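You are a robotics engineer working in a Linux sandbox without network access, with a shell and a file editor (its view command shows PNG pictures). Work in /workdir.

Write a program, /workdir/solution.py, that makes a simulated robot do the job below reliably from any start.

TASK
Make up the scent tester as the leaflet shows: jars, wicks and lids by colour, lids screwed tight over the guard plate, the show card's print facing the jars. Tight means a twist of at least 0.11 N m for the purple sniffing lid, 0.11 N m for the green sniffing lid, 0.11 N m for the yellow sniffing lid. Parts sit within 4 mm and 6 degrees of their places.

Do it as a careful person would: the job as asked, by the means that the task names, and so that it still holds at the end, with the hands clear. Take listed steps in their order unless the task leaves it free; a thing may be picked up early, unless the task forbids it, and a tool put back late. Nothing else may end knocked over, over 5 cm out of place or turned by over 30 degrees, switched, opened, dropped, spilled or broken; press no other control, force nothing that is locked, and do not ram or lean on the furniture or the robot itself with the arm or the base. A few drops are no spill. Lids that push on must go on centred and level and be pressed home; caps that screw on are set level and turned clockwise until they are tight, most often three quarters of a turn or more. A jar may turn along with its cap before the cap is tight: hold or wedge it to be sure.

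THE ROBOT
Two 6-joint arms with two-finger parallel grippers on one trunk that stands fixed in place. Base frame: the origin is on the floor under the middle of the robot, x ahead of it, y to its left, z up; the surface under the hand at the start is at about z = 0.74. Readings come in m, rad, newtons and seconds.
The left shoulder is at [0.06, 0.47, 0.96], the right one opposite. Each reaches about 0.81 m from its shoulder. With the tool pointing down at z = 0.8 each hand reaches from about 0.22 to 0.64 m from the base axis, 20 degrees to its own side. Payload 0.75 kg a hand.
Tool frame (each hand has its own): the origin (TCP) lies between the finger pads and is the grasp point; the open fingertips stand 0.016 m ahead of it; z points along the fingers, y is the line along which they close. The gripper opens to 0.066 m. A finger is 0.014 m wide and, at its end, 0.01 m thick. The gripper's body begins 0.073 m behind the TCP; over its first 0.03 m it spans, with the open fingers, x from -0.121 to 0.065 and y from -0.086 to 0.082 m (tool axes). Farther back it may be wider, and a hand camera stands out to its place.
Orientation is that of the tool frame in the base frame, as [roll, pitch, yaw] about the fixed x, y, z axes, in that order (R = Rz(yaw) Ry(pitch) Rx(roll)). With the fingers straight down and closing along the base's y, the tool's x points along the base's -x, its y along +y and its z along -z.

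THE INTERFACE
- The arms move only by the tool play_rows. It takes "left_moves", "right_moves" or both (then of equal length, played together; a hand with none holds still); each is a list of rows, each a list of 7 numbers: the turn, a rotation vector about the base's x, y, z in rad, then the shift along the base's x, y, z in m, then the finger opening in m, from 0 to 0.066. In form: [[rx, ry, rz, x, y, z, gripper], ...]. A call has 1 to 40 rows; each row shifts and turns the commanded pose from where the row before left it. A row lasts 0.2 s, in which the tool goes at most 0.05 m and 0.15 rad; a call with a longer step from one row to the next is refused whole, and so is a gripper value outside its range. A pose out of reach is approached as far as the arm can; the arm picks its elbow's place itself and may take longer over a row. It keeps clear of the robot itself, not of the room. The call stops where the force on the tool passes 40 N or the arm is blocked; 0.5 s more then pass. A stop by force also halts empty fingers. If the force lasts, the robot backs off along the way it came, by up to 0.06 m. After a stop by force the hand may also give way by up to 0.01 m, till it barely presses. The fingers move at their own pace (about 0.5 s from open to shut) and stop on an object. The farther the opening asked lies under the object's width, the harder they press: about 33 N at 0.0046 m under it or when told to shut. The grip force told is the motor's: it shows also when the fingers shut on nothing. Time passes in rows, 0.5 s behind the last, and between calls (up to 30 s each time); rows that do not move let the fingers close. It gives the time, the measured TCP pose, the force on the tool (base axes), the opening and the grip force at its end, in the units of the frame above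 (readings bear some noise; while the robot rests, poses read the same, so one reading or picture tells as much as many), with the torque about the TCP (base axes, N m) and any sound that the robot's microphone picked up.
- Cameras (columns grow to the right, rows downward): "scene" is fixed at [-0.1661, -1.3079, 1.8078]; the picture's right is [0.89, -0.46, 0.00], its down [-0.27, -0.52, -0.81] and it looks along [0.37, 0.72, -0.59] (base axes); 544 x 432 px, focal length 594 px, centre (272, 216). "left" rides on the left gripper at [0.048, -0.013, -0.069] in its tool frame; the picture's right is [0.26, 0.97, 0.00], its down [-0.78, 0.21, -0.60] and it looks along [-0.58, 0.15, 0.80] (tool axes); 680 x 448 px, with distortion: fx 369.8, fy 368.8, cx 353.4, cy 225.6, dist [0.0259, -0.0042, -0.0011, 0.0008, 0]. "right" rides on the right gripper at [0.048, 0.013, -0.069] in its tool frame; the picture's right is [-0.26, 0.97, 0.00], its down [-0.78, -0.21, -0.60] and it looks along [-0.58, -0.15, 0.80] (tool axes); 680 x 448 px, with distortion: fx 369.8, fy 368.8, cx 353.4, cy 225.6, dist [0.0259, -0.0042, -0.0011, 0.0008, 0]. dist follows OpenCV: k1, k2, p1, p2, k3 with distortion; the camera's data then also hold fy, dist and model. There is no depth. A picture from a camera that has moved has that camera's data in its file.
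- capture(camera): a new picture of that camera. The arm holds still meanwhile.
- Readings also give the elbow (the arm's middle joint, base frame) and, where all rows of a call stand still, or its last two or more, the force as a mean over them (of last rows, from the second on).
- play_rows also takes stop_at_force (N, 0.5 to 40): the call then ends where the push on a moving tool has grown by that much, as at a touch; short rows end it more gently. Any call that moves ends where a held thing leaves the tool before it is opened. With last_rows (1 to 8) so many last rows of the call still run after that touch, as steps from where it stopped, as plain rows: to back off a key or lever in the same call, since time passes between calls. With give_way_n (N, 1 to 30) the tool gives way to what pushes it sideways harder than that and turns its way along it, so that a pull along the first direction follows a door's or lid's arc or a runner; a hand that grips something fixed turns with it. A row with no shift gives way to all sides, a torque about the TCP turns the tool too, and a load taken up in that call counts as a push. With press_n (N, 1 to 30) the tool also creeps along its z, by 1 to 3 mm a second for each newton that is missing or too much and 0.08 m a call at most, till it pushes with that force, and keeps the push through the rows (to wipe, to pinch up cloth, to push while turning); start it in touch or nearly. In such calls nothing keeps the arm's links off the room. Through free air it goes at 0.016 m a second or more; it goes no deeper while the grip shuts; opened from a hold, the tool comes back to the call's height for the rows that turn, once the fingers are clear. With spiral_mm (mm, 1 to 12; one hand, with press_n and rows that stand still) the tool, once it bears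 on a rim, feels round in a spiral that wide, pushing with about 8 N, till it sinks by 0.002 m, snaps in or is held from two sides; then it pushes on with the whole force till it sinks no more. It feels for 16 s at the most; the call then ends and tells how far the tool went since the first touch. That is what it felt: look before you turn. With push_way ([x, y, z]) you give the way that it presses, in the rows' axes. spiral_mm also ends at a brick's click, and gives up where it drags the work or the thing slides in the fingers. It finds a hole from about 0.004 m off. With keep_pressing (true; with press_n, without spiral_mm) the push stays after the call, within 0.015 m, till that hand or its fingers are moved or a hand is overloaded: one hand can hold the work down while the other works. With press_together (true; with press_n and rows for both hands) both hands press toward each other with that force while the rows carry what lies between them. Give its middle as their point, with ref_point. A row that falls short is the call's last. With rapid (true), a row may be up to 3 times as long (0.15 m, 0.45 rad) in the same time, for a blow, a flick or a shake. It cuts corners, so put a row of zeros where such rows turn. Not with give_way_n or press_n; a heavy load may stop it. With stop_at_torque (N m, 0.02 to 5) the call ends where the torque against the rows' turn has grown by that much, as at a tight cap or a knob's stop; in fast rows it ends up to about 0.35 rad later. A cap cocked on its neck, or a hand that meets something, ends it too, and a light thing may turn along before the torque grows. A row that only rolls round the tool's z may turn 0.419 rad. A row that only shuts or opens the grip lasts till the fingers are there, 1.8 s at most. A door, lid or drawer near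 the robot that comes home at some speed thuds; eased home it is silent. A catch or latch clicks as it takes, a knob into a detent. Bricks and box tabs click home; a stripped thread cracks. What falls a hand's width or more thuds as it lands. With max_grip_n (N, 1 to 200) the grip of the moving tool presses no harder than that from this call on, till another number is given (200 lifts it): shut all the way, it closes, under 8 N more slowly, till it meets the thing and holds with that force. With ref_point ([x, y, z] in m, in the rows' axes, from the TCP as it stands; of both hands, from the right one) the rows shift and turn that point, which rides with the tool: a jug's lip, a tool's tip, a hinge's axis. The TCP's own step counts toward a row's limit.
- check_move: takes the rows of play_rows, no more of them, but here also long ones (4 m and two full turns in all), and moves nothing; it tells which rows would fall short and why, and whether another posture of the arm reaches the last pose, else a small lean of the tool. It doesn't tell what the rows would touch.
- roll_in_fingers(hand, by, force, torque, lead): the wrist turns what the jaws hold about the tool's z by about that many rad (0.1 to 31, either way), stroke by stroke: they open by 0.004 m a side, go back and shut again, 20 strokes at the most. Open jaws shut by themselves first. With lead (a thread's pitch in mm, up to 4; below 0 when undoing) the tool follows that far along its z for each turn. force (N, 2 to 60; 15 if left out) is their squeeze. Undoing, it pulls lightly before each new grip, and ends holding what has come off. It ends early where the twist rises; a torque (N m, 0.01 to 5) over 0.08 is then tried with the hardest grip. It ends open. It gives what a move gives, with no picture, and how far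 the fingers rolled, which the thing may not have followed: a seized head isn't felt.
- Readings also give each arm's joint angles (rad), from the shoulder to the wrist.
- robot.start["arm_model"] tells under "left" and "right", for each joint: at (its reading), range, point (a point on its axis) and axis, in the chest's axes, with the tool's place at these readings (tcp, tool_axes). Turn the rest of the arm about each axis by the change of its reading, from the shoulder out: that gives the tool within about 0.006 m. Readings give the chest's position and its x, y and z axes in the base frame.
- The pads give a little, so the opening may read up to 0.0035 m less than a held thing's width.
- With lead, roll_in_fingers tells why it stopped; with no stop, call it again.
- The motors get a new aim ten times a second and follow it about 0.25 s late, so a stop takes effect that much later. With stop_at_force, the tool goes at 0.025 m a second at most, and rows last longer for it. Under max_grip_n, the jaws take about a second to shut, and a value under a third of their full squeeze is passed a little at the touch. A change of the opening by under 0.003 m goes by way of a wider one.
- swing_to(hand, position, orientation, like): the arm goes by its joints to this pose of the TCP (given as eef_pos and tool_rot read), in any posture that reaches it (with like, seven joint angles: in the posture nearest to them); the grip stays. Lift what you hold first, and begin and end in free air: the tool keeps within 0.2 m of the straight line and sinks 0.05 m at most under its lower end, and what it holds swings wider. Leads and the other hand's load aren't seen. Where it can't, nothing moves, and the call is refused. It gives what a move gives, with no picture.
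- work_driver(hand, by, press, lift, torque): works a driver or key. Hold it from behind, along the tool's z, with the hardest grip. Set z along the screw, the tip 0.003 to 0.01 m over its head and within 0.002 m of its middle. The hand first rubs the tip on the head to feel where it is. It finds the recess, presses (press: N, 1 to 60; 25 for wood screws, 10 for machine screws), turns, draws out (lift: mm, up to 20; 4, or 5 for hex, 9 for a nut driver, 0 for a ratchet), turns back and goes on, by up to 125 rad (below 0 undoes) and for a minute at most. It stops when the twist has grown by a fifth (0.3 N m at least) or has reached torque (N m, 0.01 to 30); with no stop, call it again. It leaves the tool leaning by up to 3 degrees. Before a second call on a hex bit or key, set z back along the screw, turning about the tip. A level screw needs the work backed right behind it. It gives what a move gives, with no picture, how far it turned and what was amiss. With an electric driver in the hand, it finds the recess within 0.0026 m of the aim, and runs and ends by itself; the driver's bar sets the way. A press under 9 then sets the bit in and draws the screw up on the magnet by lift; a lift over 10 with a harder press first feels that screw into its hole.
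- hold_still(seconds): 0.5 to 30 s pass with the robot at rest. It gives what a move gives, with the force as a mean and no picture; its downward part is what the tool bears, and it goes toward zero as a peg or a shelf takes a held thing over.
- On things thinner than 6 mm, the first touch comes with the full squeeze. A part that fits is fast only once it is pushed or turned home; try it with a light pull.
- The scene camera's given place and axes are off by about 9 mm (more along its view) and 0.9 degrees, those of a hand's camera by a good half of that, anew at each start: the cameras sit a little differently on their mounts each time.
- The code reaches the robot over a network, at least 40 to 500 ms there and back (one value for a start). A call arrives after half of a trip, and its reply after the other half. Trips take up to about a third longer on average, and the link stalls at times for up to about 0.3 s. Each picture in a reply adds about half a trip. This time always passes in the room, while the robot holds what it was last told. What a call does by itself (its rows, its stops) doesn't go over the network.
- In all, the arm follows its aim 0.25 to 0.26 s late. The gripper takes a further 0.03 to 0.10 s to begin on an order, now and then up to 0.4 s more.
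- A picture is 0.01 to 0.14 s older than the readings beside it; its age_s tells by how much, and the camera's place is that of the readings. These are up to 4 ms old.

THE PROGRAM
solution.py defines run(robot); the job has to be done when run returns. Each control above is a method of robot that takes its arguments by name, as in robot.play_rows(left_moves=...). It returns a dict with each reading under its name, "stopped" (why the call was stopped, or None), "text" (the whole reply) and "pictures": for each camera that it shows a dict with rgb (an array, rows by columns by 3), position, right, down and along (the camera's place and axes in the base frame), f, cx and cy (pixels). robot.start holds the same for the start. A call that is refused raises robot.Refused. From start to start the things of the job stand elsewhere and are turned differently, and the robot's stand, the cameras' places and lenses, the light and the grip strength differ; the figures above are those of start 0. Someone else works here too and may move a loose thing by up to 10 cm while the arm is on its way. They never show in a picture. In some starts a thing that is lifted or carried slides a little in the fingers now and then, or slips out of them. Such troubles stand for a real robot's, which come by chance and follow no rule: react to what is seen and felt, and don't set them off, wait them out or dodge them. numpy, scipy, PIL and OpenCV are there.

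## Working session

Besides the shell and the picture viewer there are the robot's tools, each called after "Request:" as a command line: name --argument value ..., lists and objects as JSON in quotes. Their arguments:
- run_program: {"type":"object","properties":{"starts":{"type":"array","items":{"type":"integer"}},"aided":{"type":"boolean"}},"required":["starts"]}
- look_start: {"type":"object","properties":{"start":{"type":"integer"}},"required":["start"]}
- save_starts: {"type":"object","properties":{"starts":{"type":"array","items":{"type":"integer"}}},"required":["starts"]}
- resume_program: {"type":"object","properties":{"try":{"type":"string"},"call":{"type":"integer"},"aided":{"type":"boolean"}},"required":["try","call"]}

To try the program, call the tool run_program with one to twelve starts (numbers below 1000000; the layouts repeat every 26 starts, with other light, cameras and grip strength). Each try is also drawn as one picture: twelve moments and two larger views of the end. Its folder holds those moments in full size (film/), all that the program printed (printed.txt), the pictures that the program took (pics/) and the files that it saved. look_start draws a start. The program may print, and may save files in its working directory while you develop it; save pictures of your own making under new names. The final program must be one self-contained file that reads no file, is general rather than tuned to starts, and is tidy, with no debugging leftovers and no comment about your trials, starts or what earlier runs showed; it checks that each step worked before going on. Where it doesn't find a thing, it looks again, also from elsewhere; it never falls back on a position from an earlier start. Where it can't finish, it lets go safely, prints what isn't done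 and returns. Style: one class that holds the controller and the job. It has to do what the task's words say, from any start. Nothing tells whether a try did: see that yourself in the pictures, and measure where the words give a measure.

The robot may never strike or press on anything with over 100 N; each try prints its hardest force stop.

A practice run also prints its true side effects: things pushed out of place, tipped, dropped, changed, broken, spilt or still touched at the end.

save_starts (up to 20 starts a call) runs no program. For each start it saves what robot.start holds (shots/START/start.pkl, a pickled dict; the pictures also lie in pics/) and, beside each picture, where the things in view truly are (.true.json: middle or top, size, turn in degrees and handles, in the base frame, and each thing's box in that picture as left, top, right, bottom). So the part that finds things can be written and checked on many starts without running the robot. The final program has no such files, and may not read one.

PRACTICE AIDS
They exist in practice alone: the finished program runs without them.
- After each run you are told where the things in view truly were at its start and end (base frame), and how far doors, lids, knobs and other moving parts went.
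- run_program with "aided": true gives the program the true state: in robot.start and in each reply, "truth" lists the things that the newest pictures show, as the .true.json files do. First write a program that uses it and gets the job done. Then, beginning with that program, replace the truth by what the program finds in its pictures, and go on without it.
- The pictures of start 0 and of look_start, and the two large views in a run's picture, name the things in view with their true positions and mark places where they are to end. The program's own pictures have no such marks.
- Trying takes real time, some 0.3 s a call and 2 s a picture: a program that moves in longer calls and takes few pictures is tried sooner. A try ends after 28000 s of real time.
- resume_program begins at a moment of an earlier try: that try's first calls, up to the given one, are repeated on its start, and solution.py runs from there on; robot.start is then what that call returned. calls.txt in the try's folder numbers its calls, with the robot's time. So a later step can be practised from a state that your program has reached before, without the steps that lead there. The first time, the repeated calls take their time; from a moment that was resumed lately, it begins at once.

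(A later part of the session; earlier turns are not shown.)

View /workdir/runs/021_start4/film.png

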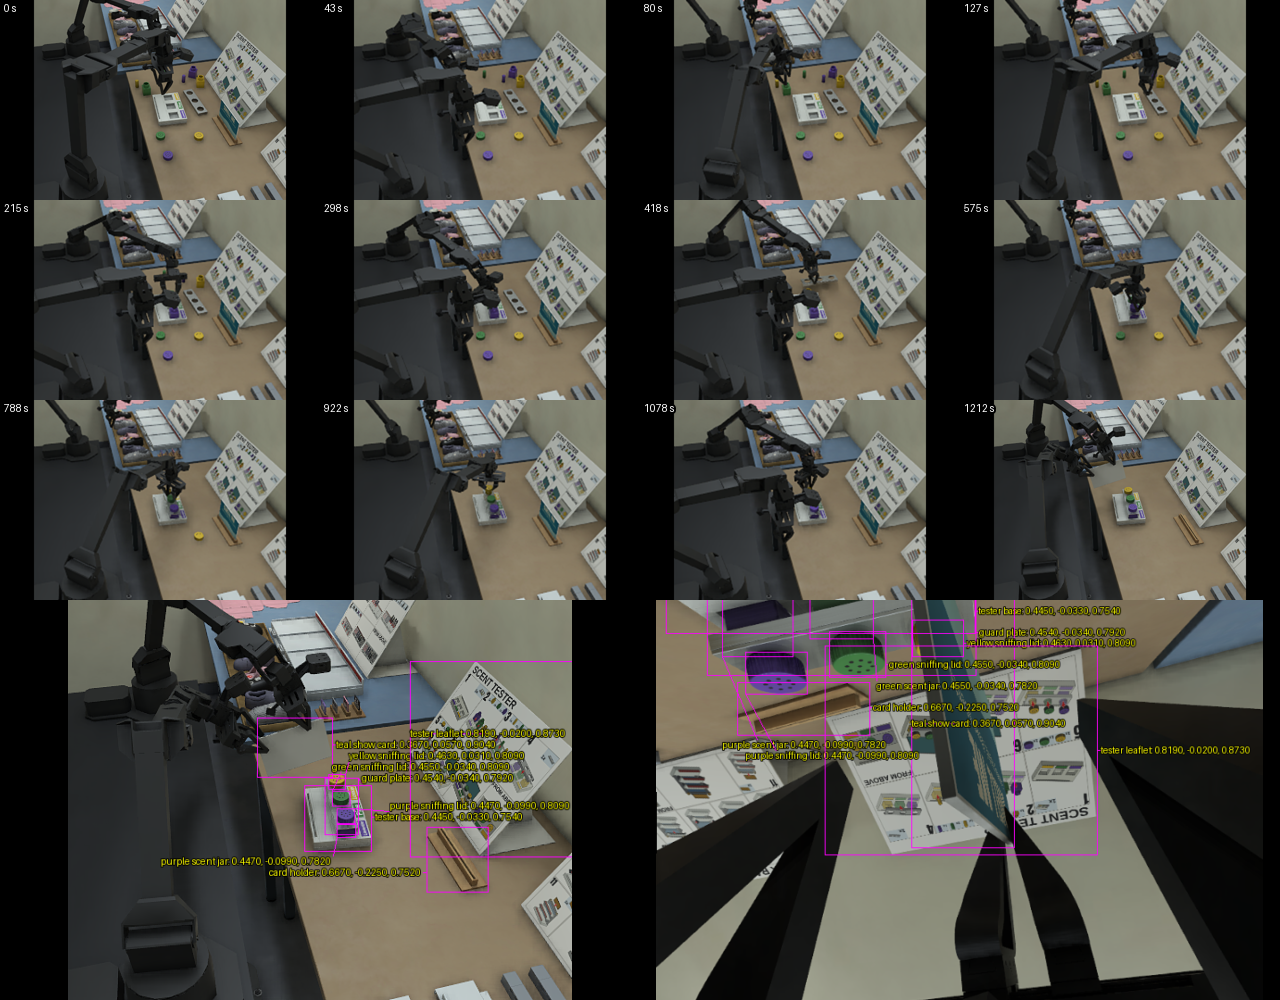

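```bash
cd /workdir/dev; wc -l src/*; cat src/a_geom.py src/b_shapes.py
```

```text
  190 src/a_geom.py
  272 src/b_shapes.py
  102 src/c_pictures.py
  172 src/d_arms.py
  294 src/e_seeing.py
   96 src/f_calib.py
  192 src/g_plan.py
  326 src/h_handle.py
 1644 total
"""Makes up the scent tester: jars, wicks, guard plate, lids and show card.

Both arms first calibrate themselves on the tester base. Every part is then found, picked,
measured in the fingers, set in its place and checked by the two hand cameras.
Lengths are in metres, angles in radians, poses are 4 x 4 matrices in the base frame.
"""
from functools import lru_cache, partial
from itertools import product
from types import SimpleNamespace as Record

import cv2
import numpy as np
from scipy.ndimage import gaussian_filter1d
from scipy.spatial import ConvexHull, cKDTree
from scipy.spatial.transform import Rotation

MM = 0.001
DEG = np.pi / 180
TABLE = 0.74
HANDS = ("left", "right")
OTHER = {"left": "right", "right": "left"}
OPEN = 0.066
BACK_OFF = 0.05     # the straight way of the tool to a thing and from it
HOVER = 0.008       # how far over its place a thing is lined up
DETOUR = 2.0        # the cost of a change of grasp on a thing's way
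BLIND = 5.0         # the cost of a grasp that hides the base from the hand's camera
FULL_GRIP = 200     # N; no limit
LID_GRIP = 15       # N; the fingers slip on a tight lid well before its thread is harmed
TIGHT = 0.3         # N m at the wrist: the 0.11 that is asked, the wrist's own friction and a margin
UP = np.array([0.0, 0.0, 1.0])
inv = np.linalg.inv
norm = np.linalg.norm


# ---------------------------------------------------------------- poses

def shift(x=0.0, y=0.0, z=0.0):
    """Translation; like turn, it takes arrays and then gives a stack of poses."""
    xyz = np.stack(np.broadcast_arrays(x, y, z), -1)
    pose = np.tile(np.eye(4), xyz.shape[:-1] + (1, 1))
    pose[..., :3, 3] = xyz
    return pose


def turn(axis, angle):
    i, j = {"x": (1, 2), "y": (2, 0), "z": (0, 1)}[axis]
    pose = np.tile(np.eye(4), np.shape(angle) + (1, 1))
    pose[..., i, i] = pose[..., j, j] = np.cos(angle)
    pose[..., j, i] = np.sin(angle)
    pose[..., i, j] = -np.sin(angle)
    return pose


def motion(step):
    """Pose from a rotation vector and a translation."""
    pose = shift(*np.moveaxis(step[..., 3:], -1, 0))
    pose[..., :3, :3] = Rotation.from_rotvec(step[..., :3].reshape(-1, 3)).as_matrix().reshape(*step.shape[:-1], 3, 3)
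    return pose


def as_step(pose):
    vector = Rotation.from_matrix(pose[..., :3, :3].reshape(-1, 3, 3)).as_rotvec().reshape(*pose.shape[:-2], 3)
    return np.concatenate([vector, pose[..., :3, 3]], -1)


def difference(goal, pose):
    """Turn and shift, in base axes, that lead from pose to goal."""
    step = as_step(goal @ inv(pose))
    step[..., 3:] = goal[..., :3, 3] - pose[..., :3, 3]
    return step


def stepped(pose, step):
    """The pose that a turn and shift, in base axes, lead to."""
    result = motion(step) @ pose
    result[..., :3, 3] = pose[..., :3, 3] + step[..., 3:]
    return result


def apply(pose, points):
    return np.asarray(points) @ np.swapaxes(pose[..., :3, :3], -1, -2) + pose[..., None, :3, 3]


def heading(pose):
    return np.arctan2(-pose[0, 1], pose[1, 1])


def footing(pose, height=None):
    """The upright frame at a pose's origin, or at another height."""
    return shift(*pose[:2, 3], pose[2, 3] if height is None else height) @ turn("z", heading(pose))


def about(point, pose):
    """A motion that is carried out about a point, in base axes."""
    return shift(*point) @ pose @ shift(*-np.asarray(point))


def grid(*axes):
    return [a.ravel() for a in np.meshgrid(*axes, indexing="ij")]


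def pointing_down(azimuth, tilt):
    """Tool orientation with the camera looking along azimuth and the fingers tilted that way."""
    return turn("z", azimuth) @ turn("y", np.pi - np.asarray(tilt))


def backed_off(tool, distance=BACK_OFF):
    """The tool drawn back from its work, half along its fingers and half upward."""
    way = UP - tool[..., :3, 2]
    return shift(*np.moveaxis(distance * way / norm(way, axis=-1, keepdims=True), -1, 0)) @ tool


# ---------------------------------------------------------------- the arms

SIDE = {"left": 1.0, "right": -1.0}
UPPER_ARM, ELBOW_BEND = np.hypot(0.3, 0.06), np.arctan2(0.06, 0.3)
FOREARM, HAND_LENGTH = 0.3, 0.1997
JOINT_LOW = np.array([-2.1, -1.66, ELBOW_BEND + 0.32, -2.1, 0.19, -2.96])
JOINT_HIGH = np.array([2.1, 1.2, 2.76, 2.1, 2.16, 2.96])
JOINT_EASE = np.array([1.2, 1.5, 3, 5, 5.5, 5.5]) * 1e-3  # smaller moves need less lead
JOINT_STILL = np.array([1.2, 4, 3, 2, 1.5, 4]) * 1e-3     # moves too small to be worth making
JOINT_STRIDE = np.array([8, 4, 8, 12, 15, 20]) * 1e-3     # the size of an easy correction
JIGGLE = np.array([8, 0, 0, 0, 13, 20]) * 1e-3            # swings that circle the tool by about 2 mm
LEEWAY = np.array([10, 10, 5, 0.3, 0.3, 1]) * 1e-3        # errors of the tool that weigh alike
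BIAS_LIMIT = np.array([0.02] * 3 + [0.008] * 3)           # how far a command may be trimmed
CALIBRATION_SPREAD = np.array([0.01] * 3 + [0.005] * 3 + [0.04] * 6 + [0.02] * 3 + [0.007] * 3)
SIGHTING_NOISE = np.array([0.002] * 3 + [0.0003] * 3)


def shoulder(hand):
    return shift(0.06, 0.47 * SIDE[hand], 0.96)


def parking(hand):
    return shift(0.25, 0.42 * SIDE[hand], 1.02) @ pointing_down(0, 0)


def forward(hand, joints):
    """Tool pose relative to the shoulder."""
    q, s = np.moveaxis(joints, -1, 0), -SIDE[hand]
    return (turn("z", s * q[0]) @ turn("y", q[1] + ELBOW_BEND) @ shift(z=UPPER_ARM)
            @ turn("y", q[2] - ELBOW_BEND) @ shift(z=FOREARM) @ turn("z", s * q[3])
            @ turn("y", q[4]) @ turn("z", s * q[5]) @ shift(z=HAND_LENGTH))


def inverse(hand, pose):
    """Joints for a tool pose relative to the shoulder; out of reach, the elbow comes out straight."""
    s = -SIDE[hand]
    x, y, z = np.moveaxis(pose[..., :3, 3] - HAND_LENGTH * pose[..., :3, 2], -1, 0)
    cosine = (x * x + y * y + z * z - UPPER_ARM ** 2 - FOREARM ** 2) / (2 * UPPER_ARM * FOREARM)
    elbow, waist = np.arccos(np.clip(cosine, -1, 1)), np.arctan2(y, x)
    lean = np.arctan2(np.hypot(x, y), z) - np.arctan2(FOREARM * np.sin(elbow), UPPER_ARM + FOREARM * np.cos(elbow))
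    wrist = turn("y", -lean - elbow) @ turn("z", -waist) @ pose
    return np.stack([s * waist, lean - ELBOW_BEND, elbow + ELBOW_BEND,
                     s * np.arctan2(wrist[..., 1, 2], wrist[..., 0, 2]), np.arccos(np.clip(wrist[..., 2, 2], -1, 1)),
                     s * np.arctan2(wrist[..., 2, 1], -wrist[..., 2, 0])], -1)


def lags(joints):
    """How far the joints rest from their aims: by a sag, and by friction's play either way of it."""
    _, lean, elbow, _, wrist, _ = joints
    load = UPPER_ARM * np.sin(lean + ELBOW_BEND) + FOREARM * np.sin(lean + elbow) + 0.06 * np.sin(lean + elbow + wrist)
    return np.array([[0.5, 61.5 * load - 5, 6.5, -0.5, 1.5, 0.5], [3, 32.5 * load + 5, 5, 2.5, 4.5, 5]]) * 1e-3


def aimed(mount, orientation, target, distance):
    """Tool pose in which the camera sees a target at a distance, just clear of the fingertips."""
    sight = mount @ turn("x", 0.2) @ shift(z=distance)
    return shift(*target) @ shift(*np.moveaxis(-(orientation @ sight)[..., :3, 3], -1, 0)) @ orientation


def joint_margin(joints):
    return np.minimum(joints - JOINT_LOW, JOINT_HIGH - joints).min(-1)


def azimuth_from(hand, point):
    return np.arctan2(*(point - shoulder(hand)[:3, 3])[1::-1])


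def read_tool(reply, hand):
    pose = shift(*reply[hand + "_eef_pos"])
    pose[:3, :3] = Rotation.from_euler("xyz", reply[hand + "_tool_rot"]).as_matrix()
    return pose


def read_camera(picture):
    pose = shift(*picture["position"])
    axes = np.array([picture["right"], picture["down"], picture["along"]]).T
    pose[:3, :3] = Rotation.from_matrix(axes).as_matrix()
    return pose


# ---------------------------------------------------------------- shapes (sizes in mm, origin under the middle)

COLOURS = ("purple", "green", "yellow")
POCKET_X = dict(zip(COLOURS, (-66, 0, 66)))
POCKET_Y, POCKET_FLOOR, BASE_TOP = -10, 11.7, 28
SLOT_Y, SLOT_FLOOR = 58, 12
JAR_SHOULDER, JAR_TOP, JAR_BORE = 43, 60.8, 11.4
RIM = POCKET_FLOOR + JAR_TOP
THREAD_START, THREAD_END, THREAD_PITCH = 66.7, 61, 2.8
CARD_IN_HOLDER = 6
ROUND = 24      # the symmetry that stands for a round thing


def ring(half_x, half_y, z, corner=0.0, middle=(0, 0)):
    """Counter-clockwise corners of a rounded rectangle."""
    arc = np.linspace(0, np.pi / 2, 8 if corner > 5 else 3 if corner else 1)
    points = [(middle[0] + sx * (half_x - corner) + corner * np.cos(a + k * np.pi / 2),
               middle[1] + sy * (half_y - corner) + corner * np.sin(a + k * np.pi / 2), z)
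              for k, (sx, sy) in enumerate([(1, 1), (-1, 1), (-1, -1), (1, -1)]) for a in arc]
    return np.array(points) * MM


def block(half_x, half_y, low, high, corner=0.0, bevel=0.0, place=np.eye(4)):
    """An upright rounded box or cylinder, with its corners and bounding planes."""
    inner = max(corner - bevel, 0.0)
    corners = apply(place, np.vstack([ring(half_x, half_y, z, corner) for z in (low + bevel, high - bevel)]
                                     + [ring(half_x - bevel, half_y - bevel, z, inner) for z in (low, high)]))
    corners = np.unique(corners.round(7), axis=0)
    hull = ConvexHull(corners)
    return Record(corners=corners, hull=hull, planes=np.unique(hull.equations.round(5), axis=0), corner=corner * MM,
                  frame=inv(place @ shift(z=(low + high) / 2 * MM)), half=np.array([half_x, half_y, (high - low) / 2]) * MM)


def edge(start, end, inward, front, back, colour, piece=0):
    """Samples of an edge that shows to an eye before the plane front and behind the plane back.

    Its colour, or else the brighter side, lies inward."""
    length = norm(end - start)
    count = int(length / 0.003) + 1 if length > 0.0015 else 0
    return [(start + (end - start) * (k + 0.5) / count, (end - start) / length, inward, front, back, colour, piece)
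            for k in range(count)]


def outline(pieces, colour):
    samples = []
    for index, piece in enumerate(pieces):
        hull = piece.hull
        for face, (corners, neighbours) in enumerate(zip(hull.simplices, hull.neighbors)):
            for k, other in enumerate(neighbours):
                front, back = hull.equations[[face, other], :3]
                if front @ back < 0.9999:
                    samples += edge(*hull.points[np.delete(corners, k)], -front - back, front, back, colour, index)
    return samples


def border(points, colour, inside=True, slopes=(-9, 9), piece=0):
    """Edges of a level ring; each shows while the eye lies outward of it by a slope within slopes."""
    samples = []
    for start, end in zip(points, np.roll(points, -1, 0)):
        outward = np.cross(end - start, UP) / max(norm(end - start), 1e-9)
        samples += edge(start, end, -outward if inside else outward,
                        outward - slopes[0] * UP, outward - slopes[1] * UP, colour, piece)
    return samples


def probes(colour, weight, xs, ys, zs):
    """Points that should (weight above 0) or should not show a colour."""
    return colour, weight, np.stack(grid(xs, ys, zs), -1) * MM


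def filling(pieces, colour):
    """Probes just under the surface of a plainly coloured thing."""
    points = []
    for piece in pieces:
        half, corner = piece.half / MM - 2, max(piece.corner / MM - 2, 0)
        points += [apply(inv(piece.frame), ring(*half[:2], z, corner)[::4 if corner > 5 else 1]) for z in (-half[2], 0, half[2])]
    return [(colour, 1.0, np.vstack(points))]


def shape(pieces, edges=(), fill=(), symmetry=1, cell=8, face=None):
    """symmetry: how many turns about z look alike; cell: the step of a coarse search; face: the printed side."""
    names = ("point", "tangent", "inward", "front", "back", "colour", "piece")
    edges = Record(**{name: np.array(column) for name, column in zip(names, zip(*edges))})
    corners = np.vstack([piece.corners for piece in pieces])
    return Record(pieces=pieces, edges=edges, fill=fill, symmetry=symmetry, cell=cell * MM, face=face, corners=corners,
                  alike=turn("z", np.arange(symmetry) * 2 * np.pi / symmetry))


def base_shape():
    rim = ring(99, 65, BASE_TOP)
    edges = border(rim, "pale", slopes=(-9, 0)) + border(ring(98.5, 64.5, BASE_TOP), "bright", slopes=(0.3, 9))
    edges += border(ring(82, 3.05, BASE_TOP, middle=(0, SLOT_Y)), "bright", False, (0.9, 9))
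    edges += border(ring(81, 2, 26.4, middle=(0, SLOT_Y)), "bright", False, (-9, 0.3))
    fill = [probes("pale", 1.5, (-90, -33, 33, 90), (-35, 5, 45), [BASE_TOP]),
            probes("pale", -0.4, (-70, 0, 70), (-95, 95), [14]), probes("pale", -0.4, (-125, 125), (-40, 0, 40), [14])]
    for colour, x in POCKET_X.items():
        middle = (x, POCKET_Y)
        edges += border(ring(27, 9, BASE_TOP, middle=(x, -53)), colour)
        edges += border(ring(22.5, 22.5, BASE_TOP, middle=middle), "bright", False, (1.2, 9))
        edges += border(ring(20.6, 20.6, 25.8, middle=middle), "bright", False, (0.05, 0.6))
        edges += border(ring(20.6, 20.6, 25.8, middle=middle), "bright", False, (-9, -0.25))
        edges += border(ring(20.6, 20.6, POCKET_FLOOR, middle=middle), "bright", True, (-2, -0.25))
        fill.append(probes(colour, 1.0, (x - 21, x - 7, x + 7, x + 21), (-57, -49), [BASE_TOP]))
    return shape([block(99, 65, 0, BASE_TOP)], edges, fill)


def jar_shape(colour):
    pieces = [block(20, 20, 0, JAR_SHOULDER, 1.6, 0.5), block(14.7, 14.7, JAR_SHOULDER, JAR_TOP, 14.7, 0.3)]
    bore = border(ring(JAR_BORE, JAR_BORE, JAR_TOP, JAR_BORE), "plain", False, piece=1)
    return shape(pieces, outline(pieces, colour) + bore, filling(pieces, colour), 4, 7)


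def round_shape(colour, radius, height, bevel):
    pieces = [block(radius, radius, 0, height, radius, bevel)]
    return shape(pieces, outline(pieces, colour), filling(pieces, colour), ROUND, 4)


def plate_shape():
    edges = border(ring(95, 24.5, 14), "plain")
    for x in POCKET_X.values():
        edges += border(ring(16, 16, 14, 16, (x, 0)), "plain", False)
    fill = [probes("grey", 1.0, (-89, -42, -24, 24, 42, 89), (-18, 0, 18), [14]),
            probes("grey", -0.5, (-70, -62, -4, 4, 62, 70), (-4, 4), [14]),
            probes("grey", -0.3, (-80, -40, 0, 40, 80), (-32, 32), [14]), probes("grey", -0.2, (-103, 103), (-12, 12), [14])]
    return shape([block(95, 24.5, 0, 14)], edges, fill, 2)


def card_shape():
    """The print faces -y."""
    edges = []
    for side, colour in ((-1, "teal"), (1, "plain")):
        corners = np.array([(-80, 0, 0), (80, 0, 0), (80, 0, 110), (-80, 0, 110)]) * MM + (0, side * 1.5 * MM, 0)
        normal = np.array([0.0, side, 0.0])
        for start, end in zip(corners, np.roll(corners, -1, 0)):
            edges += edge(start, end, (0, side * 1.5 * MM, 55 * MM) - (start + end) / 2, normal, -normal, colour)
    fill = [probes("teal", 1.0, (-75, -40, 0, 40, 75), [0], (25, 50, 105)),
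            probes("teal", -0.3, (-87, 87), [0], (30, 65, 100)), probes("teal", -0.3, (-60, 0, 60), [0], (10, 117))]
    return shape([block(80, 1.5, 0, 110)], edges, fill, face=np.array([0, -1.0, 0]))


def leaflet_shape():
    """A board that leans back, toward +y, from its foot."""
    lean = turn("x", -30 * DEG)
    along = (-205, -195, -180, -100, 0, 100, 180, 195, 205)
    colour, weight, face = probes("pale", 1.0, along, [0], (8, 16, 26))
    fill = [(colour, weight, apply(lean, face)), probes("table", 1.0, along, (-6, -14), [0]),
            probes("table", 0.3, (-218, 218), (-6, 3), [0])]
    pieces = [block(210, 1.5, 0, 305, place=lean)]
    return shape(pieces, outline(pieces, "plain"), fill)


def neighbour_shape():
    """The room that the next work place takes up, toward +y: its goods and its own leaflet."""
    return shape([block(300, 200, 0, 65, place=shift(y=0.2)),
                  block(1.5, 200, 0, 305, place=shift(0.18, 0.25) @ turn("y", 30 * DEG))])


# Cuts through a finger: z, half width, inner and outer face beyond half the opening.
FINGER = [(17, 6, 0.3, 2.7), (-41, 22, 5, 24), (-47, 28, 5, 24.5), (-52, 30, 6, 25), (-72, 24, 7, 25)]
# Boxes of the gripper's body as x, y and z ranges: rail, camera, spare camera, its stalk, wrist.
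BODY = [(-38, 30, -78, 78, -108, -72), (28, 65, -26, 26, -96, -68), (-121, -76, -33, 33, -138, -94),
        (-76, -25, -20, 20, -138, -112), (-34, 30, -36, 36, -225, -108)]


def finger_corners(opening):
    cuts = [[np.array([(sx * width, side * (opening / 2 / MM + y), z) for sx in (-1, 1) for y in faces]) * MM
             for z, width, *faces in FINGER] for side in (-1, 1)]
    return [np.vstack(pair) for finger in cuts for pair in zip(finger, finger[1:])]


def body_corners():
    return [np.stack(grid(box[0:2], box[2:4], box[4:6]), -1) * MM for box in BODY]


@lru_cache(maxsize=None)
def hand_points(opening):
    """Points all over the hand, each with the room that it needs beyond its own place."""
    cuts = [[np.interp(-z, [-cut[0] for cut in FINGER], column) for column in zip(*FINGER)]
            for z in (17, 8, -3, -15, -28, -41, -52, -70)]
    points = [(sx * width, side * (opening / 2 / MM + y), z, max(0, -z / 20))
              for z, width, *faces in cuts for y in faces for sx in (-1, 0, 1) for side in (-1, 1)]
    for box in BODY:
        axes = [np.linspace(low, high, int((high - low) / 26) + 2) for low, high in zip(box[::2], box[1::2])]
        points += list(zip(*grid(*axes, [6])))
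    return np.array(points) * MM


def clearance(points, pose, pieces):
    """Distance of points from a thing, below 0 inside it."""
    distance = np.inf
    for piece in pieces:
        local = abs(apply(piece.frame @ inv(pose), points)) - piece.half
        flat = local[..., :2] + piece.corner
        side = norm(np.maximum(flat, 0), axis=-1) + np.minimum(flat.max(-1), 0) - piece.corner
        outside = np.hypot(np.maximum(side, 0), np.maximum(local[..., 2], 0))
        distance = np.minimum(distance, outside + np.minimum(np.maximum(side, local[..., 2]), 0))
    return distance


def pierces(eye, points, piece, limit):
    """Which rays from the eye, followed up to limit times the way to their points, cut a piece."""
    start = piece.planes[:, :3] @ eye + piece.planes[:, 3] + 0.0003
    closing = (eye - points) @ piece.planes[:, :3].T
    cut = start / np.where(abs(closing) < 1e-9, 1e-9, closing)
    enter = np.where(closing > -1e-9, cut, 0).max(1)
    return np.maximum(enter, 0) < np.where(closing <= -1e-9, cut, limit).min(1, initial=limit)


# ---------------------------------------------------------------- the things and the ways to hold them

PINCH = 11 * MM     # how far ahead of the TCP the pads bear
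TILTS = np.arange(-30, 53, 7.5) * DEG


def grasps(form, xs, y, z, azimuths, width, opening, cost=0.0, skews=(0,), stiffness=5):
    """Tool poses, in a thing's frame, that pinch it at a place.

    Grasps of one family are the same but for the thing's symmetry, or for a skew of the fingers
    that the thing gives in to when it is lifted."""
    copy, x, azimuth, tilt, skew = grid(range(form.symmetry), xs, azimuths, TILTS, skews)
    lift = 3 * abs(np.sin(tilt)) + (opening / 2 - 4) * abs(np.sin(skew * DEG)) * (z < 12)
    place = form.alike[copy] @ shift(x * MM, y * MM, z * MM) @ turn("z", azimuth * DEG)
    hand = pointing_down(0, tilt) @ shift(z=-PINCH)
    return dict(pick=shift(z=lift * MM) @ place @ turn("x", skew * DEG) @ hand, held=shift(z=lift * MM) @ place @ hand,
                family=np.c_[x, 0 * x + y, 0 * x + z, azimuth, tilt], square=skew == 0,
                cost=cost + (tilt / 0.55) ** 2 + (x / 60) ** 2 + (skew / stiffness) ** 2,
                width=np.full(len(x), width * MM), opening=np.full(len(x), opening * MM))


def make_things():
    """All things by name; the parts stand in the order of the leaflet."""
    things = {}

    def add(name, colour, form, holds=(), home=(0, 0, 0), meets=0, let_go=None, rests=(np.eye(4),)):
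        """home: where a part ends on the base; meets, let_go: its height as it first touches there, and as it is let go.

        rests: the ways in which it may lie on the table."""
        sets = [grasps(form, *hold) for hold in holds]
        table = Record(**{key: np.concatenate([one[key] for one in sets]) for key in sets[0]}) if sets else None
        if sets:
            table.family = np.unique(table.family, axis=0, return_inverse=True)[1].ravel()
            squares = np.flatnonzero(table.square)
            table.members = squares[np.argsort(table.family[squares], kind="stable")].reshape(-1, form.symmetry)
        let_go = let_go or home[2]
        things[name] = Record(name=name, kind=name.split()[-1], colour=colour, shape=form, grasps=table, rests=rests,
                              home=shift(*np.array(home) * MM), drop=(let_go - home[2]) * MM, guide=(meets - let_go) * MM,
                              pose=None, seat=None, misses=0, turned=0.0, tight=False)

    def toppled(radius, height):
        return np.eye(4), shift(z=radius * MM) @ turn("y", np.pi / 2) @ shift(z=-height / 2 * MM)
    add("base", "pale", base_shape())
    add("leaflet", "pale", leaflet_shape())
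    add("holder", "wood", shape([block(90, 30, 0, 6), block(86, 9, 6, 24)]))
    for hand in HANDS:
        add(hand + " neighbour", "any", neighbour_shape())
    for colour, x in POCKET_X.items():
        add(colour + " jar", colour, jar_shape(colour), [([0], 0, 29, [0], 40, 54), ([0], 0, 52, range(0, 90, 15), 29.4, 46, 2.5)],
            (x, POCKET_Y, POCKET_FLOOR), BASE_TOP, rests=toppled(20, JAR_TOP))
    for colour, x in POCKET_X.items():
        add(colour + " wick", colour, round_shape(colour, 9.5, 42.4, 1), [([0], 0, 37, [0], 19, 36)],
            (x, POCKET_Y, 27.2), RIM, RIM - 27, toppled(9.5, 42.4))
    add("plate", "grey", plate_shape(),
        [(range(-45, 46, 15), 0, 9.5, [0], 49, 64), ((-66, 0, 66), 20.2, 9, (0, 180), 8.5, 19, 1.0, range(-30, 31, 5), 25)],
        (0, POCKET_Y, 45), RIM - 9.6)
    for colour, x in POCKET_X.items():
        add(colour + " lid", colour, round_shape(colour, 19.3, 15.8, 0.3), [([0], 0, 9.5, [0], 39, 54)],
            (x, POCKET_Y, THREAD_END), RIM + 1, THREAD_START)
    add("card", "teal", card_shape(), [(range(-66, 67, 22), 0, 94, (0, 180), 3, 24, 0.0, range(-12, 13, 3))],
        (0, SLOT_Y, SLOT_FLOOR), BASE_TOP, rests=[shift(z=CARD_IN_HOLDER * MM)])
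    return things
```

```bash
cd /workdir/dev; cat src/c_pictures.py src/d_arms.py
```

```text
# ---------------------------------------------------------------- pictures

# Hue range, saturation range and the width in pixels of print or glare that is closed over.
PALETTE = {"purple": (235, 300, 0.22, 1, 7), "green": (80, 145, 0.2, 1, 7), "yellow": (38, 65, 0.42, 1, 7),
           "teal": (148, 205, 0.14, 1, 13), "table": (15, 42, 0.17, 0.42, 1),
           "grey": (0, 360, 0, 0.15, 1), "pale": (0, 360, 0, 0.17, 7)}

# The weights of red, green and blue that tell a colour from grey, even under glare.
TINTS = {"purple": (0.3, -1, 0.7), "green": (-0.6, 1, -0.4), "yellow": (0.3, 0.7, -1), "teal": (-1, 0.5, 0.5)}

# How far a fit may turn and shift a thing, about and along its x, y and z.
UNCALIBRATED = np.array([0.06, 0.06, 0.1, 0.01, 0.01, 0.015])
ON_TABLE = np.array([0.002, 0.002, 0.3, 0.01, 0.01, 0.0003])
IN_HOLDER = np.array([0.03, 0.002, 0.1, 0.005, 0.005, 0.0005])
NEAR = np.array([0.005, 0.005, 0.1, 0.004, 0.004, 0.001])
OTHER_EYE = np.array([0.01, 0.01, 0.02, 0.003, 0.003, 0.003])
SEATED = np.array([0.01, 0.01, 0.02, 0.001, 0.001, 0.001])
RELEASED = np.array([0.08, 0.08, 0.08, 0.002, 0.002, 0.004])
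ON_THREAD = np.array([0.03, 0.03, 0.01, 0.0005, 0.0005, 0.003])
IN_FINGERS = np.array([0.02, 0.1, 0.02, 0.003, 0.001, 0.003])
ACROSS_FINGERS = np.array([0.02, 0.001, 0.02, 0.0001, 0.001, 0.0001])


def project(view, points):
    """Pixels of points given in the camera's frame."""
    depth = np.maximum(points[..., 2], 0.005)
    u, v = np.clip(points[..., 0] / depth, -4, 4), np.clip(points[..., 1] / depth, -4, 4)
    k1, k2, p1, p2 = view.distortion[:4]
    r2 = np.minimum(u * u + v * v, 2.0)
    radial = 1 + k1 * r2 + k2 * r2 * r2
    return np.stack([u * radial + 2 * p1 * u * v + p2 * (r2 + 2 * u * u),
                     v * radial + p1 * (r2 + 2 * v * v) + 2 * p2 * u * v], -1) * view.focal + view.centre


def pixels_of(view, pose, points):
    return project(view, apply(inv(view.camera) @ pose, points))


def sample(image, pixels, order=cv2.INTER_LINEAR):
    """The image at pixels of any array shape, 0 outside it."""
    flat = pixels.reshape(-1, 2).astype(np.float32)
    padded = np.vstack([flat, np.zeros((-len(flat) % 512 + 512, 2), np.float32)]).reshape(-1, 512, 2)
    values = cv2.remap(image, padded, None, order)
    return values.reshape(-1, *image.shape[2:])[:len(flat)].reshape(*pixels.shape[:-1], *image.shape[2:])


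def silhouette(view, solids, margin=0):
    """Mask of convex solids, each given as a pose and its corners."""
    mask = np.zeros(view.rgb.shape[:2], np.uint8)
    for pose, corners in solids:
        points = apply(inv(view.camera) @ pose, corners)
        if points[:, 2].max() > 0.01:
            cv2.fillConvexPoly(mask, cv2.convexHull(project(view, points).round().astype(np.int32)), 1)
    return cv2.dilate(mask, np.ones((2 * margin + 1,) * 2)) > 0


def colour_maps(rgb):
    hue, saturation, value = cv2.split(cv2.cvtColor(cv2.GaussianBlur(rgb, (0, 0), 0.8), cv2.COLOR_RGB2HSV))
    maps = {}
    for name, (hue_low, hue_high, low, high, gap) in PALETTE.items():
        mask = (hue >= hue_low) & (hue <= hue_high) & (saturation >= low) & (saturation <= high)
        mask &= value > {"pale": 75, "grey": 45}.get(name, 12)
        mask = cv2.morphologyEx(mask.astype(np.uint8), cv2.MORPH_OPEN, np.ones((3, 3)))
        maps[name] = cv2.morphologyEx(mask * np.uint8(255), cv2.MORPH_CLOSE, np.ones((gap, gap)))
    return maps


def best_of(fits):
    return max(fits, key=lambda fit: fit.met * fit.share, default=None)


def trace_edges(view, points, tangents, inwards, colours, reach):
    """Looks across each predicted edge sample (camera frame) for the edge itself.

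    Gives the found pixel, the inward normal in the picture and whether an edge was found."""
    pixels = project(view, points)
    along = project(view, points + 1e-4 * tangents) - pixels
    along /= norm(along, axis=1, keepdims=True) + 1e-12
    normals = along[:, ::-1] * (1, -1)
    normals *= np.sign(((project(view, points + 1e-4 * inwards) - pixels) * normals).sum(1, keepdims=True))
    steps = np.arange(-reach - 3, reach + 3.1, 0.5)
    line = pixels[:, None] + steps[:, None] * normals[:, None]
    profile = sum(sample(view.rgb, line + k * along[:, None], cv2.INTER_CUBIC) for k in (-1.2, 0, 1.2)) / 3
    slope = 2 * gaussian_filter1d(profile, 1.6, axis=1, order=1)
    strength = norm(slope, axis=2)
    fitting = np.where((colours == "bright")[:, None], slope.sum(2) > 0, 1.0)
    for colour in set(colours) & set(view.maps):
        rows = colours == colour
        shown = sample(view.maps[colour], line[rows]) / 255
        fitting[rows] = np.roll(shown, -5, 1) - np.roll(shown, 5, 1)
        if colour in TINTS and reach <= 4:
            tint = profile[rows] @ TINTS[colour] / (profile[rows].mean(2) + 10)
            fitting[rows] += np.roll(tint, -4, 1) - np.roll(tint, 4, 1) > 0.06
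    peaks = (strength >= np.roll(strength, 1, 1)) & (strength > np.roll(strength, -1, 1)) & (strength > 2.5)
    merit = peaks * (abs(steps) <= reach) * (fitting > 0.4) * np.sqrt(strength) * np.exp(-(steps / reach) ** 2)
    best, rows = merit.argmax(1).clip(1, len(steps) - 2), np.arange(len(points))
    before, top, after = (strength[rows, best + k] for k in (-1, 0, 1))
    offset = steps[best] + 0.25 * (before - after) / np.minimum(before - 2 * top + after, -1e-6)
    found = pixels + offset[:, None] * normals
    return found, normals, (merit[rows, best] > 0) & (sample(view.open, found) > 0.9)


class ScentTester:
    """The controller of the two arms and the job that they do. A hitch in any step raises RuntimeError."""

    def __init__(self, robot):
        self.robot = robot
        self.reply = robot.start
        self.things = make_things()
        self.parts = [thing for thing in self.things.values() if thing.grasps]
        self.base = self.things["base"]
        self.calibrated, self.unsurveyed, self.shaken, self.attempts = False, True, False, 0
        self.table_top = np.empty((0, 2))
        self.arms = {}
        for hand in HANDS:
            tool = read_tool(robot.start, hand)
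            joints = inverse(hand, inv(shoulder(hand)) @ tool)
            mount = inv(tool) @ read_camera(robot.start["pictures"][hand])
            self.arms[hand] = Record(joints=joints, aim=joints, bias=np.zeros(6), width=OPEN, opening=OPEN,
                                     given_mount=mount, mount=mount, root=shoulder(hand), offsets=np.zeros(6),
                                     white=np.full(3, 170.0), held=None, grip=None, gripped=0.0)

    # ------------------------------------------------------------ moving

    def anchor(self, hand):
        """Commands an arm to stay where it is, so that its aim is known from then on."""
        arm = self.arms[hand]
        arm.aim, arm.bias = arm.joints - lags(arm.joints)[0], np.zeros(6)
        pose = shoulder(hand) @ forward(hand, arm.aim)
        self.note(self.robot.swing_to(hand=hand, position=pose[:3, 3].tolist(), like=list(self.reply[hand + "_joint angles"]),
                                      orientation=Rotation.from_matrix(pose[:3, :3]).as_euler("xyz").tolist()))

    def tool(self, hand, joints=None):
        """Where the tool truly is at these joint readings."""
        arm = self.arms[hand]
        return arm.root @ forward(hand, (arm.joints if joints is None else joints) + arm.offsets)

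    def joints_for(self, hand, pose):
        arm = self.arms[hand]
        return inverse(hand, inv(arm.root) @ pose) - arm.offsets

    def note(self, reply):
        self.reply = reply
        for hand, arm in self.arms.items():
            arm.joints = inverse(hand, inv(shoulder(hand)) @ read_tool(reply, hand))
            arm.opening = reply[hand + "_opening"]
            if arm.held:
                arm.held.pose = self.tool(hand) @ arm.grip

    def play(self, hand, aims, rest=2, **options):
        """Commands a row of joint aims."""
        arm = self.arms[hand]
        poses = forward(hand, np.array([arm.aim, *aims]))
        rows = []
        for step in difference(poses[1:], poses[:-1]) if len(aims) else []:
            count = int(max(norm(step[:3]) / 0.145, norm(step[3:]) / 0.048)) + 1
            rows += [[*(step / count).tolist(), arm.width]] * count
        rows += [[0.0] * 6 + [arm.width]] * rest
        for first in range(0, len(rows), 40):
            self.note(self.robot.play_rows(**{hand + "_moves": rows[first:first + 40]}, **options))
            if self.reply["stopped"]:
                reason = self.reply["stopped"]
                self.anchor(hand)
                raise RuntimeError(f"the {hand} arm was stopped: {reason}")
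        if len(aims):
            arm.aim = aims[-1]
        if self.has_lost_hold(hand):
            raise RuntimeError(f"the {arm.held.name} has slipped from the fingers")

    def has_lost_hold(self, hand):
        arm = self.arms[hand]
        return arm.held is not None and arm.opening < arm.gripped - min(0.008, arm.gripped / 2)

    def follow(self, hand, waypoints, pace=0.04, free=True):
        """Moves through joint waypoints, aiming past each by the joints' friction.

        In free air, a share of the error that is left is taken as a bias of the commanded pose."""
        arm = self.arms[hand]
        aims, last = [], arm.joints
        sag, play = lags(last)
        lead = np.clip((arm.aim + sag - last) / play, -1, 1) * (0.5, 0.7, 0.5, 0.5, 0.5, 0.5)
        for joints in np.clip(waypoints, JOINT_LOW - 0.06, JOINT_HIGH + 0.06):
            change = joints - last
            lead = np.where(abs(change) > 1e-4, np.tanh(change / JOINT_EASE), lead)
            step = difference(*forward(hand, np.array([joints, last])))
            count = int(max(norm(step[3:]), 0.3 * norm(step[:3]), 0.2 * abs(change).max()) / pace) + 1
            for target in np.linspace(last, joints, count + 1)[1:]:
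                sag, play = lags(target)
                aims.append(target + lead * play - sag)
            last = joints
        self.play(hand, aims)
        error = difference(*forward(hand, np.array([arm.joints, last])))
        if norm(error[3:]) > 0.03:
            self.anchor(hand)
            raise RuntimeError(f"the {hand} arm doesn't follow its way")
        if free:
            bias = np.clip(arm.bias + 0.3 * error, -BIAS_LIMIT, BIAS_LIMIT)
            arm.aim, arm.bias = inverse(hand, stepped(forward(hand, arm.aim), bias - arm.bias)), bias

    def slopes(self, hand, joints, point):
        """How a point of the tool turns and shifts, in base axes, with each joint."""
        poses = self.tool(hand, joints + np.vstack([np.zeros(6), 1e-5 * np.eye(6)])) @ shift(*point)
        return difference(poses[1:], poses[0]).T / 1e-5

    def correction(self, hand, goal, point):
        """Joints that bring a point of the tool to its place at goal, sparing joints that need hardly move."""
        joints = self.arms[hand].joints
        scale = JOINT_STRIDE * max(1.0, abs(self.joints_for(hand, goal) - joints).max() / 0.01)
        free, change = np.ones(6, bool), np.zeros(6)
        for sweep in range(5):
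            error = difference(goal @ shift(*point), self.tool(hand, joints + change) @ shift(*point)) / LEEWAY
            slope = self.slopes(hand, joints + change, point) / LEEWAY[:, None] * free
            change = change + np.linalg.solve(slope.T @ slope + np.diag(scale ** -2.0), slope.T @ error - change / scale ** 2)
            if sweep in (2, 3):
                free &= abs(change) > JOINT_STILL
                change = change * free
        return joints + change

    def error(self, hand, goal, point=(0, 0, 0)):
        return difference(goal @ shift(*point), self.tool(hand) @ shift(*point))

    def settle(self, hand, goal, point, tolerance, height=2.5 * MM, tries=4):
        """Brings a point of the tool to its place at goal, by as many corrections as it takes."""
        for _ in range(tries):
            error = self.error(hand, goal, point)
            placed = norm(error[3:5]) < tolerance and abs(error[5]) < height
            if placed and norm(error[:2]) < 25 * tolerance and abs(error[2]) < 10 * tolerance or norm(error[3:]) > 0.05:
                break
            self.follow(hand, [self.correction(hand, goal, point)], pace=0.015)
        if norm(self.error(hand, goal, point)[3:]) > 0.008:
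            raise RuntimeError(f"the {hand} hand doesn't get to where it should")

    def slide(self, hand, goal, pace=0.012, free=True):
        """Moves the tool to goal on a straight line."""
        start = self.tool(hand)
        count = int(norm(goal[:3, 3] - start[:3, 3]) / 0.015) + 1
        steps = difference(goal, start) * np.linspace(0, 1, count + 1)[1:, None]
        self.follow(hand, self.joints_for(hand, stepped(start, steps)), pace, free)

    def relax(self, hand):
        """Takes back whatever push the arm's aim puts on the things that it touches."""
        arm = self.arms[hand]
        self.play(hand, [arm.joints - lags(arm.joints)[0]], rest=1)

    def fingers(self, hand, width, force=FULL_GRIP):
        self.arms[hand].width = width
        self.play(hand, [], rest=2 if force == FULL_GRIP else 5, max_grip_n=force)

    def travel(self, hand, goal):
        """Moves through free air to a tool pose, over whatever is in the way."""
        arm = self.arms[hand]
        end = np.clip(self.joints_for(hand, goal), JOINT_LOW - 0.01, JOINT_HIGH + 0.01)
        ends, points, ways = self.tool(hand, np.array([arm.joints, end])), self.moving_points(hand), []
        for height in (0, 0.85, 0.88, 0.92, 0.96, 1.0, 1.05)[3 * self.unsurveyed:]:
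            rise = height - ends[:, 2, 3]
            raised = np.clip(self.joints_for(hand, shift(z=rise) @ ends), JOINT_LOW + 0.05, JOINT_HIGH - 0.05)[rise > 0.005]
            way = np.array([arm.joints, *raised, end])
            samples = np.vstack([np.linspace(a, b, int(abs(b - a).max() / 0.05) + 2) for a, b in zip(way, way[1:])])
            gaps = self.gaps(self.tool(hand, samples), points, arm.held, self.hand_cloud(OTHER[hand]))
            shortfall = (np.minimum(gaps[[0, -1]].min(0) - MM, 0.025) - gaps.min(0)).max()
            ways.append((shortfall, way))
            if shortfall <= 0:
                break
        way = min(ways, key=lambda entry: entry[0])[1]
        self.follow(hand, np.repeat(way[1:], 2, 0), pace=0.03 if arm.held else 0.04)

    def park(self, hand):
        if norm(self.error(hand, parking(hand))[3:]) > 0.05:
            self.travel(hand, parking(hand))

    def is_parked(self, hand):
        return not self.arms[hand].held and norm(self.error(hand, parking(hand))[3:]) < 0.05
```

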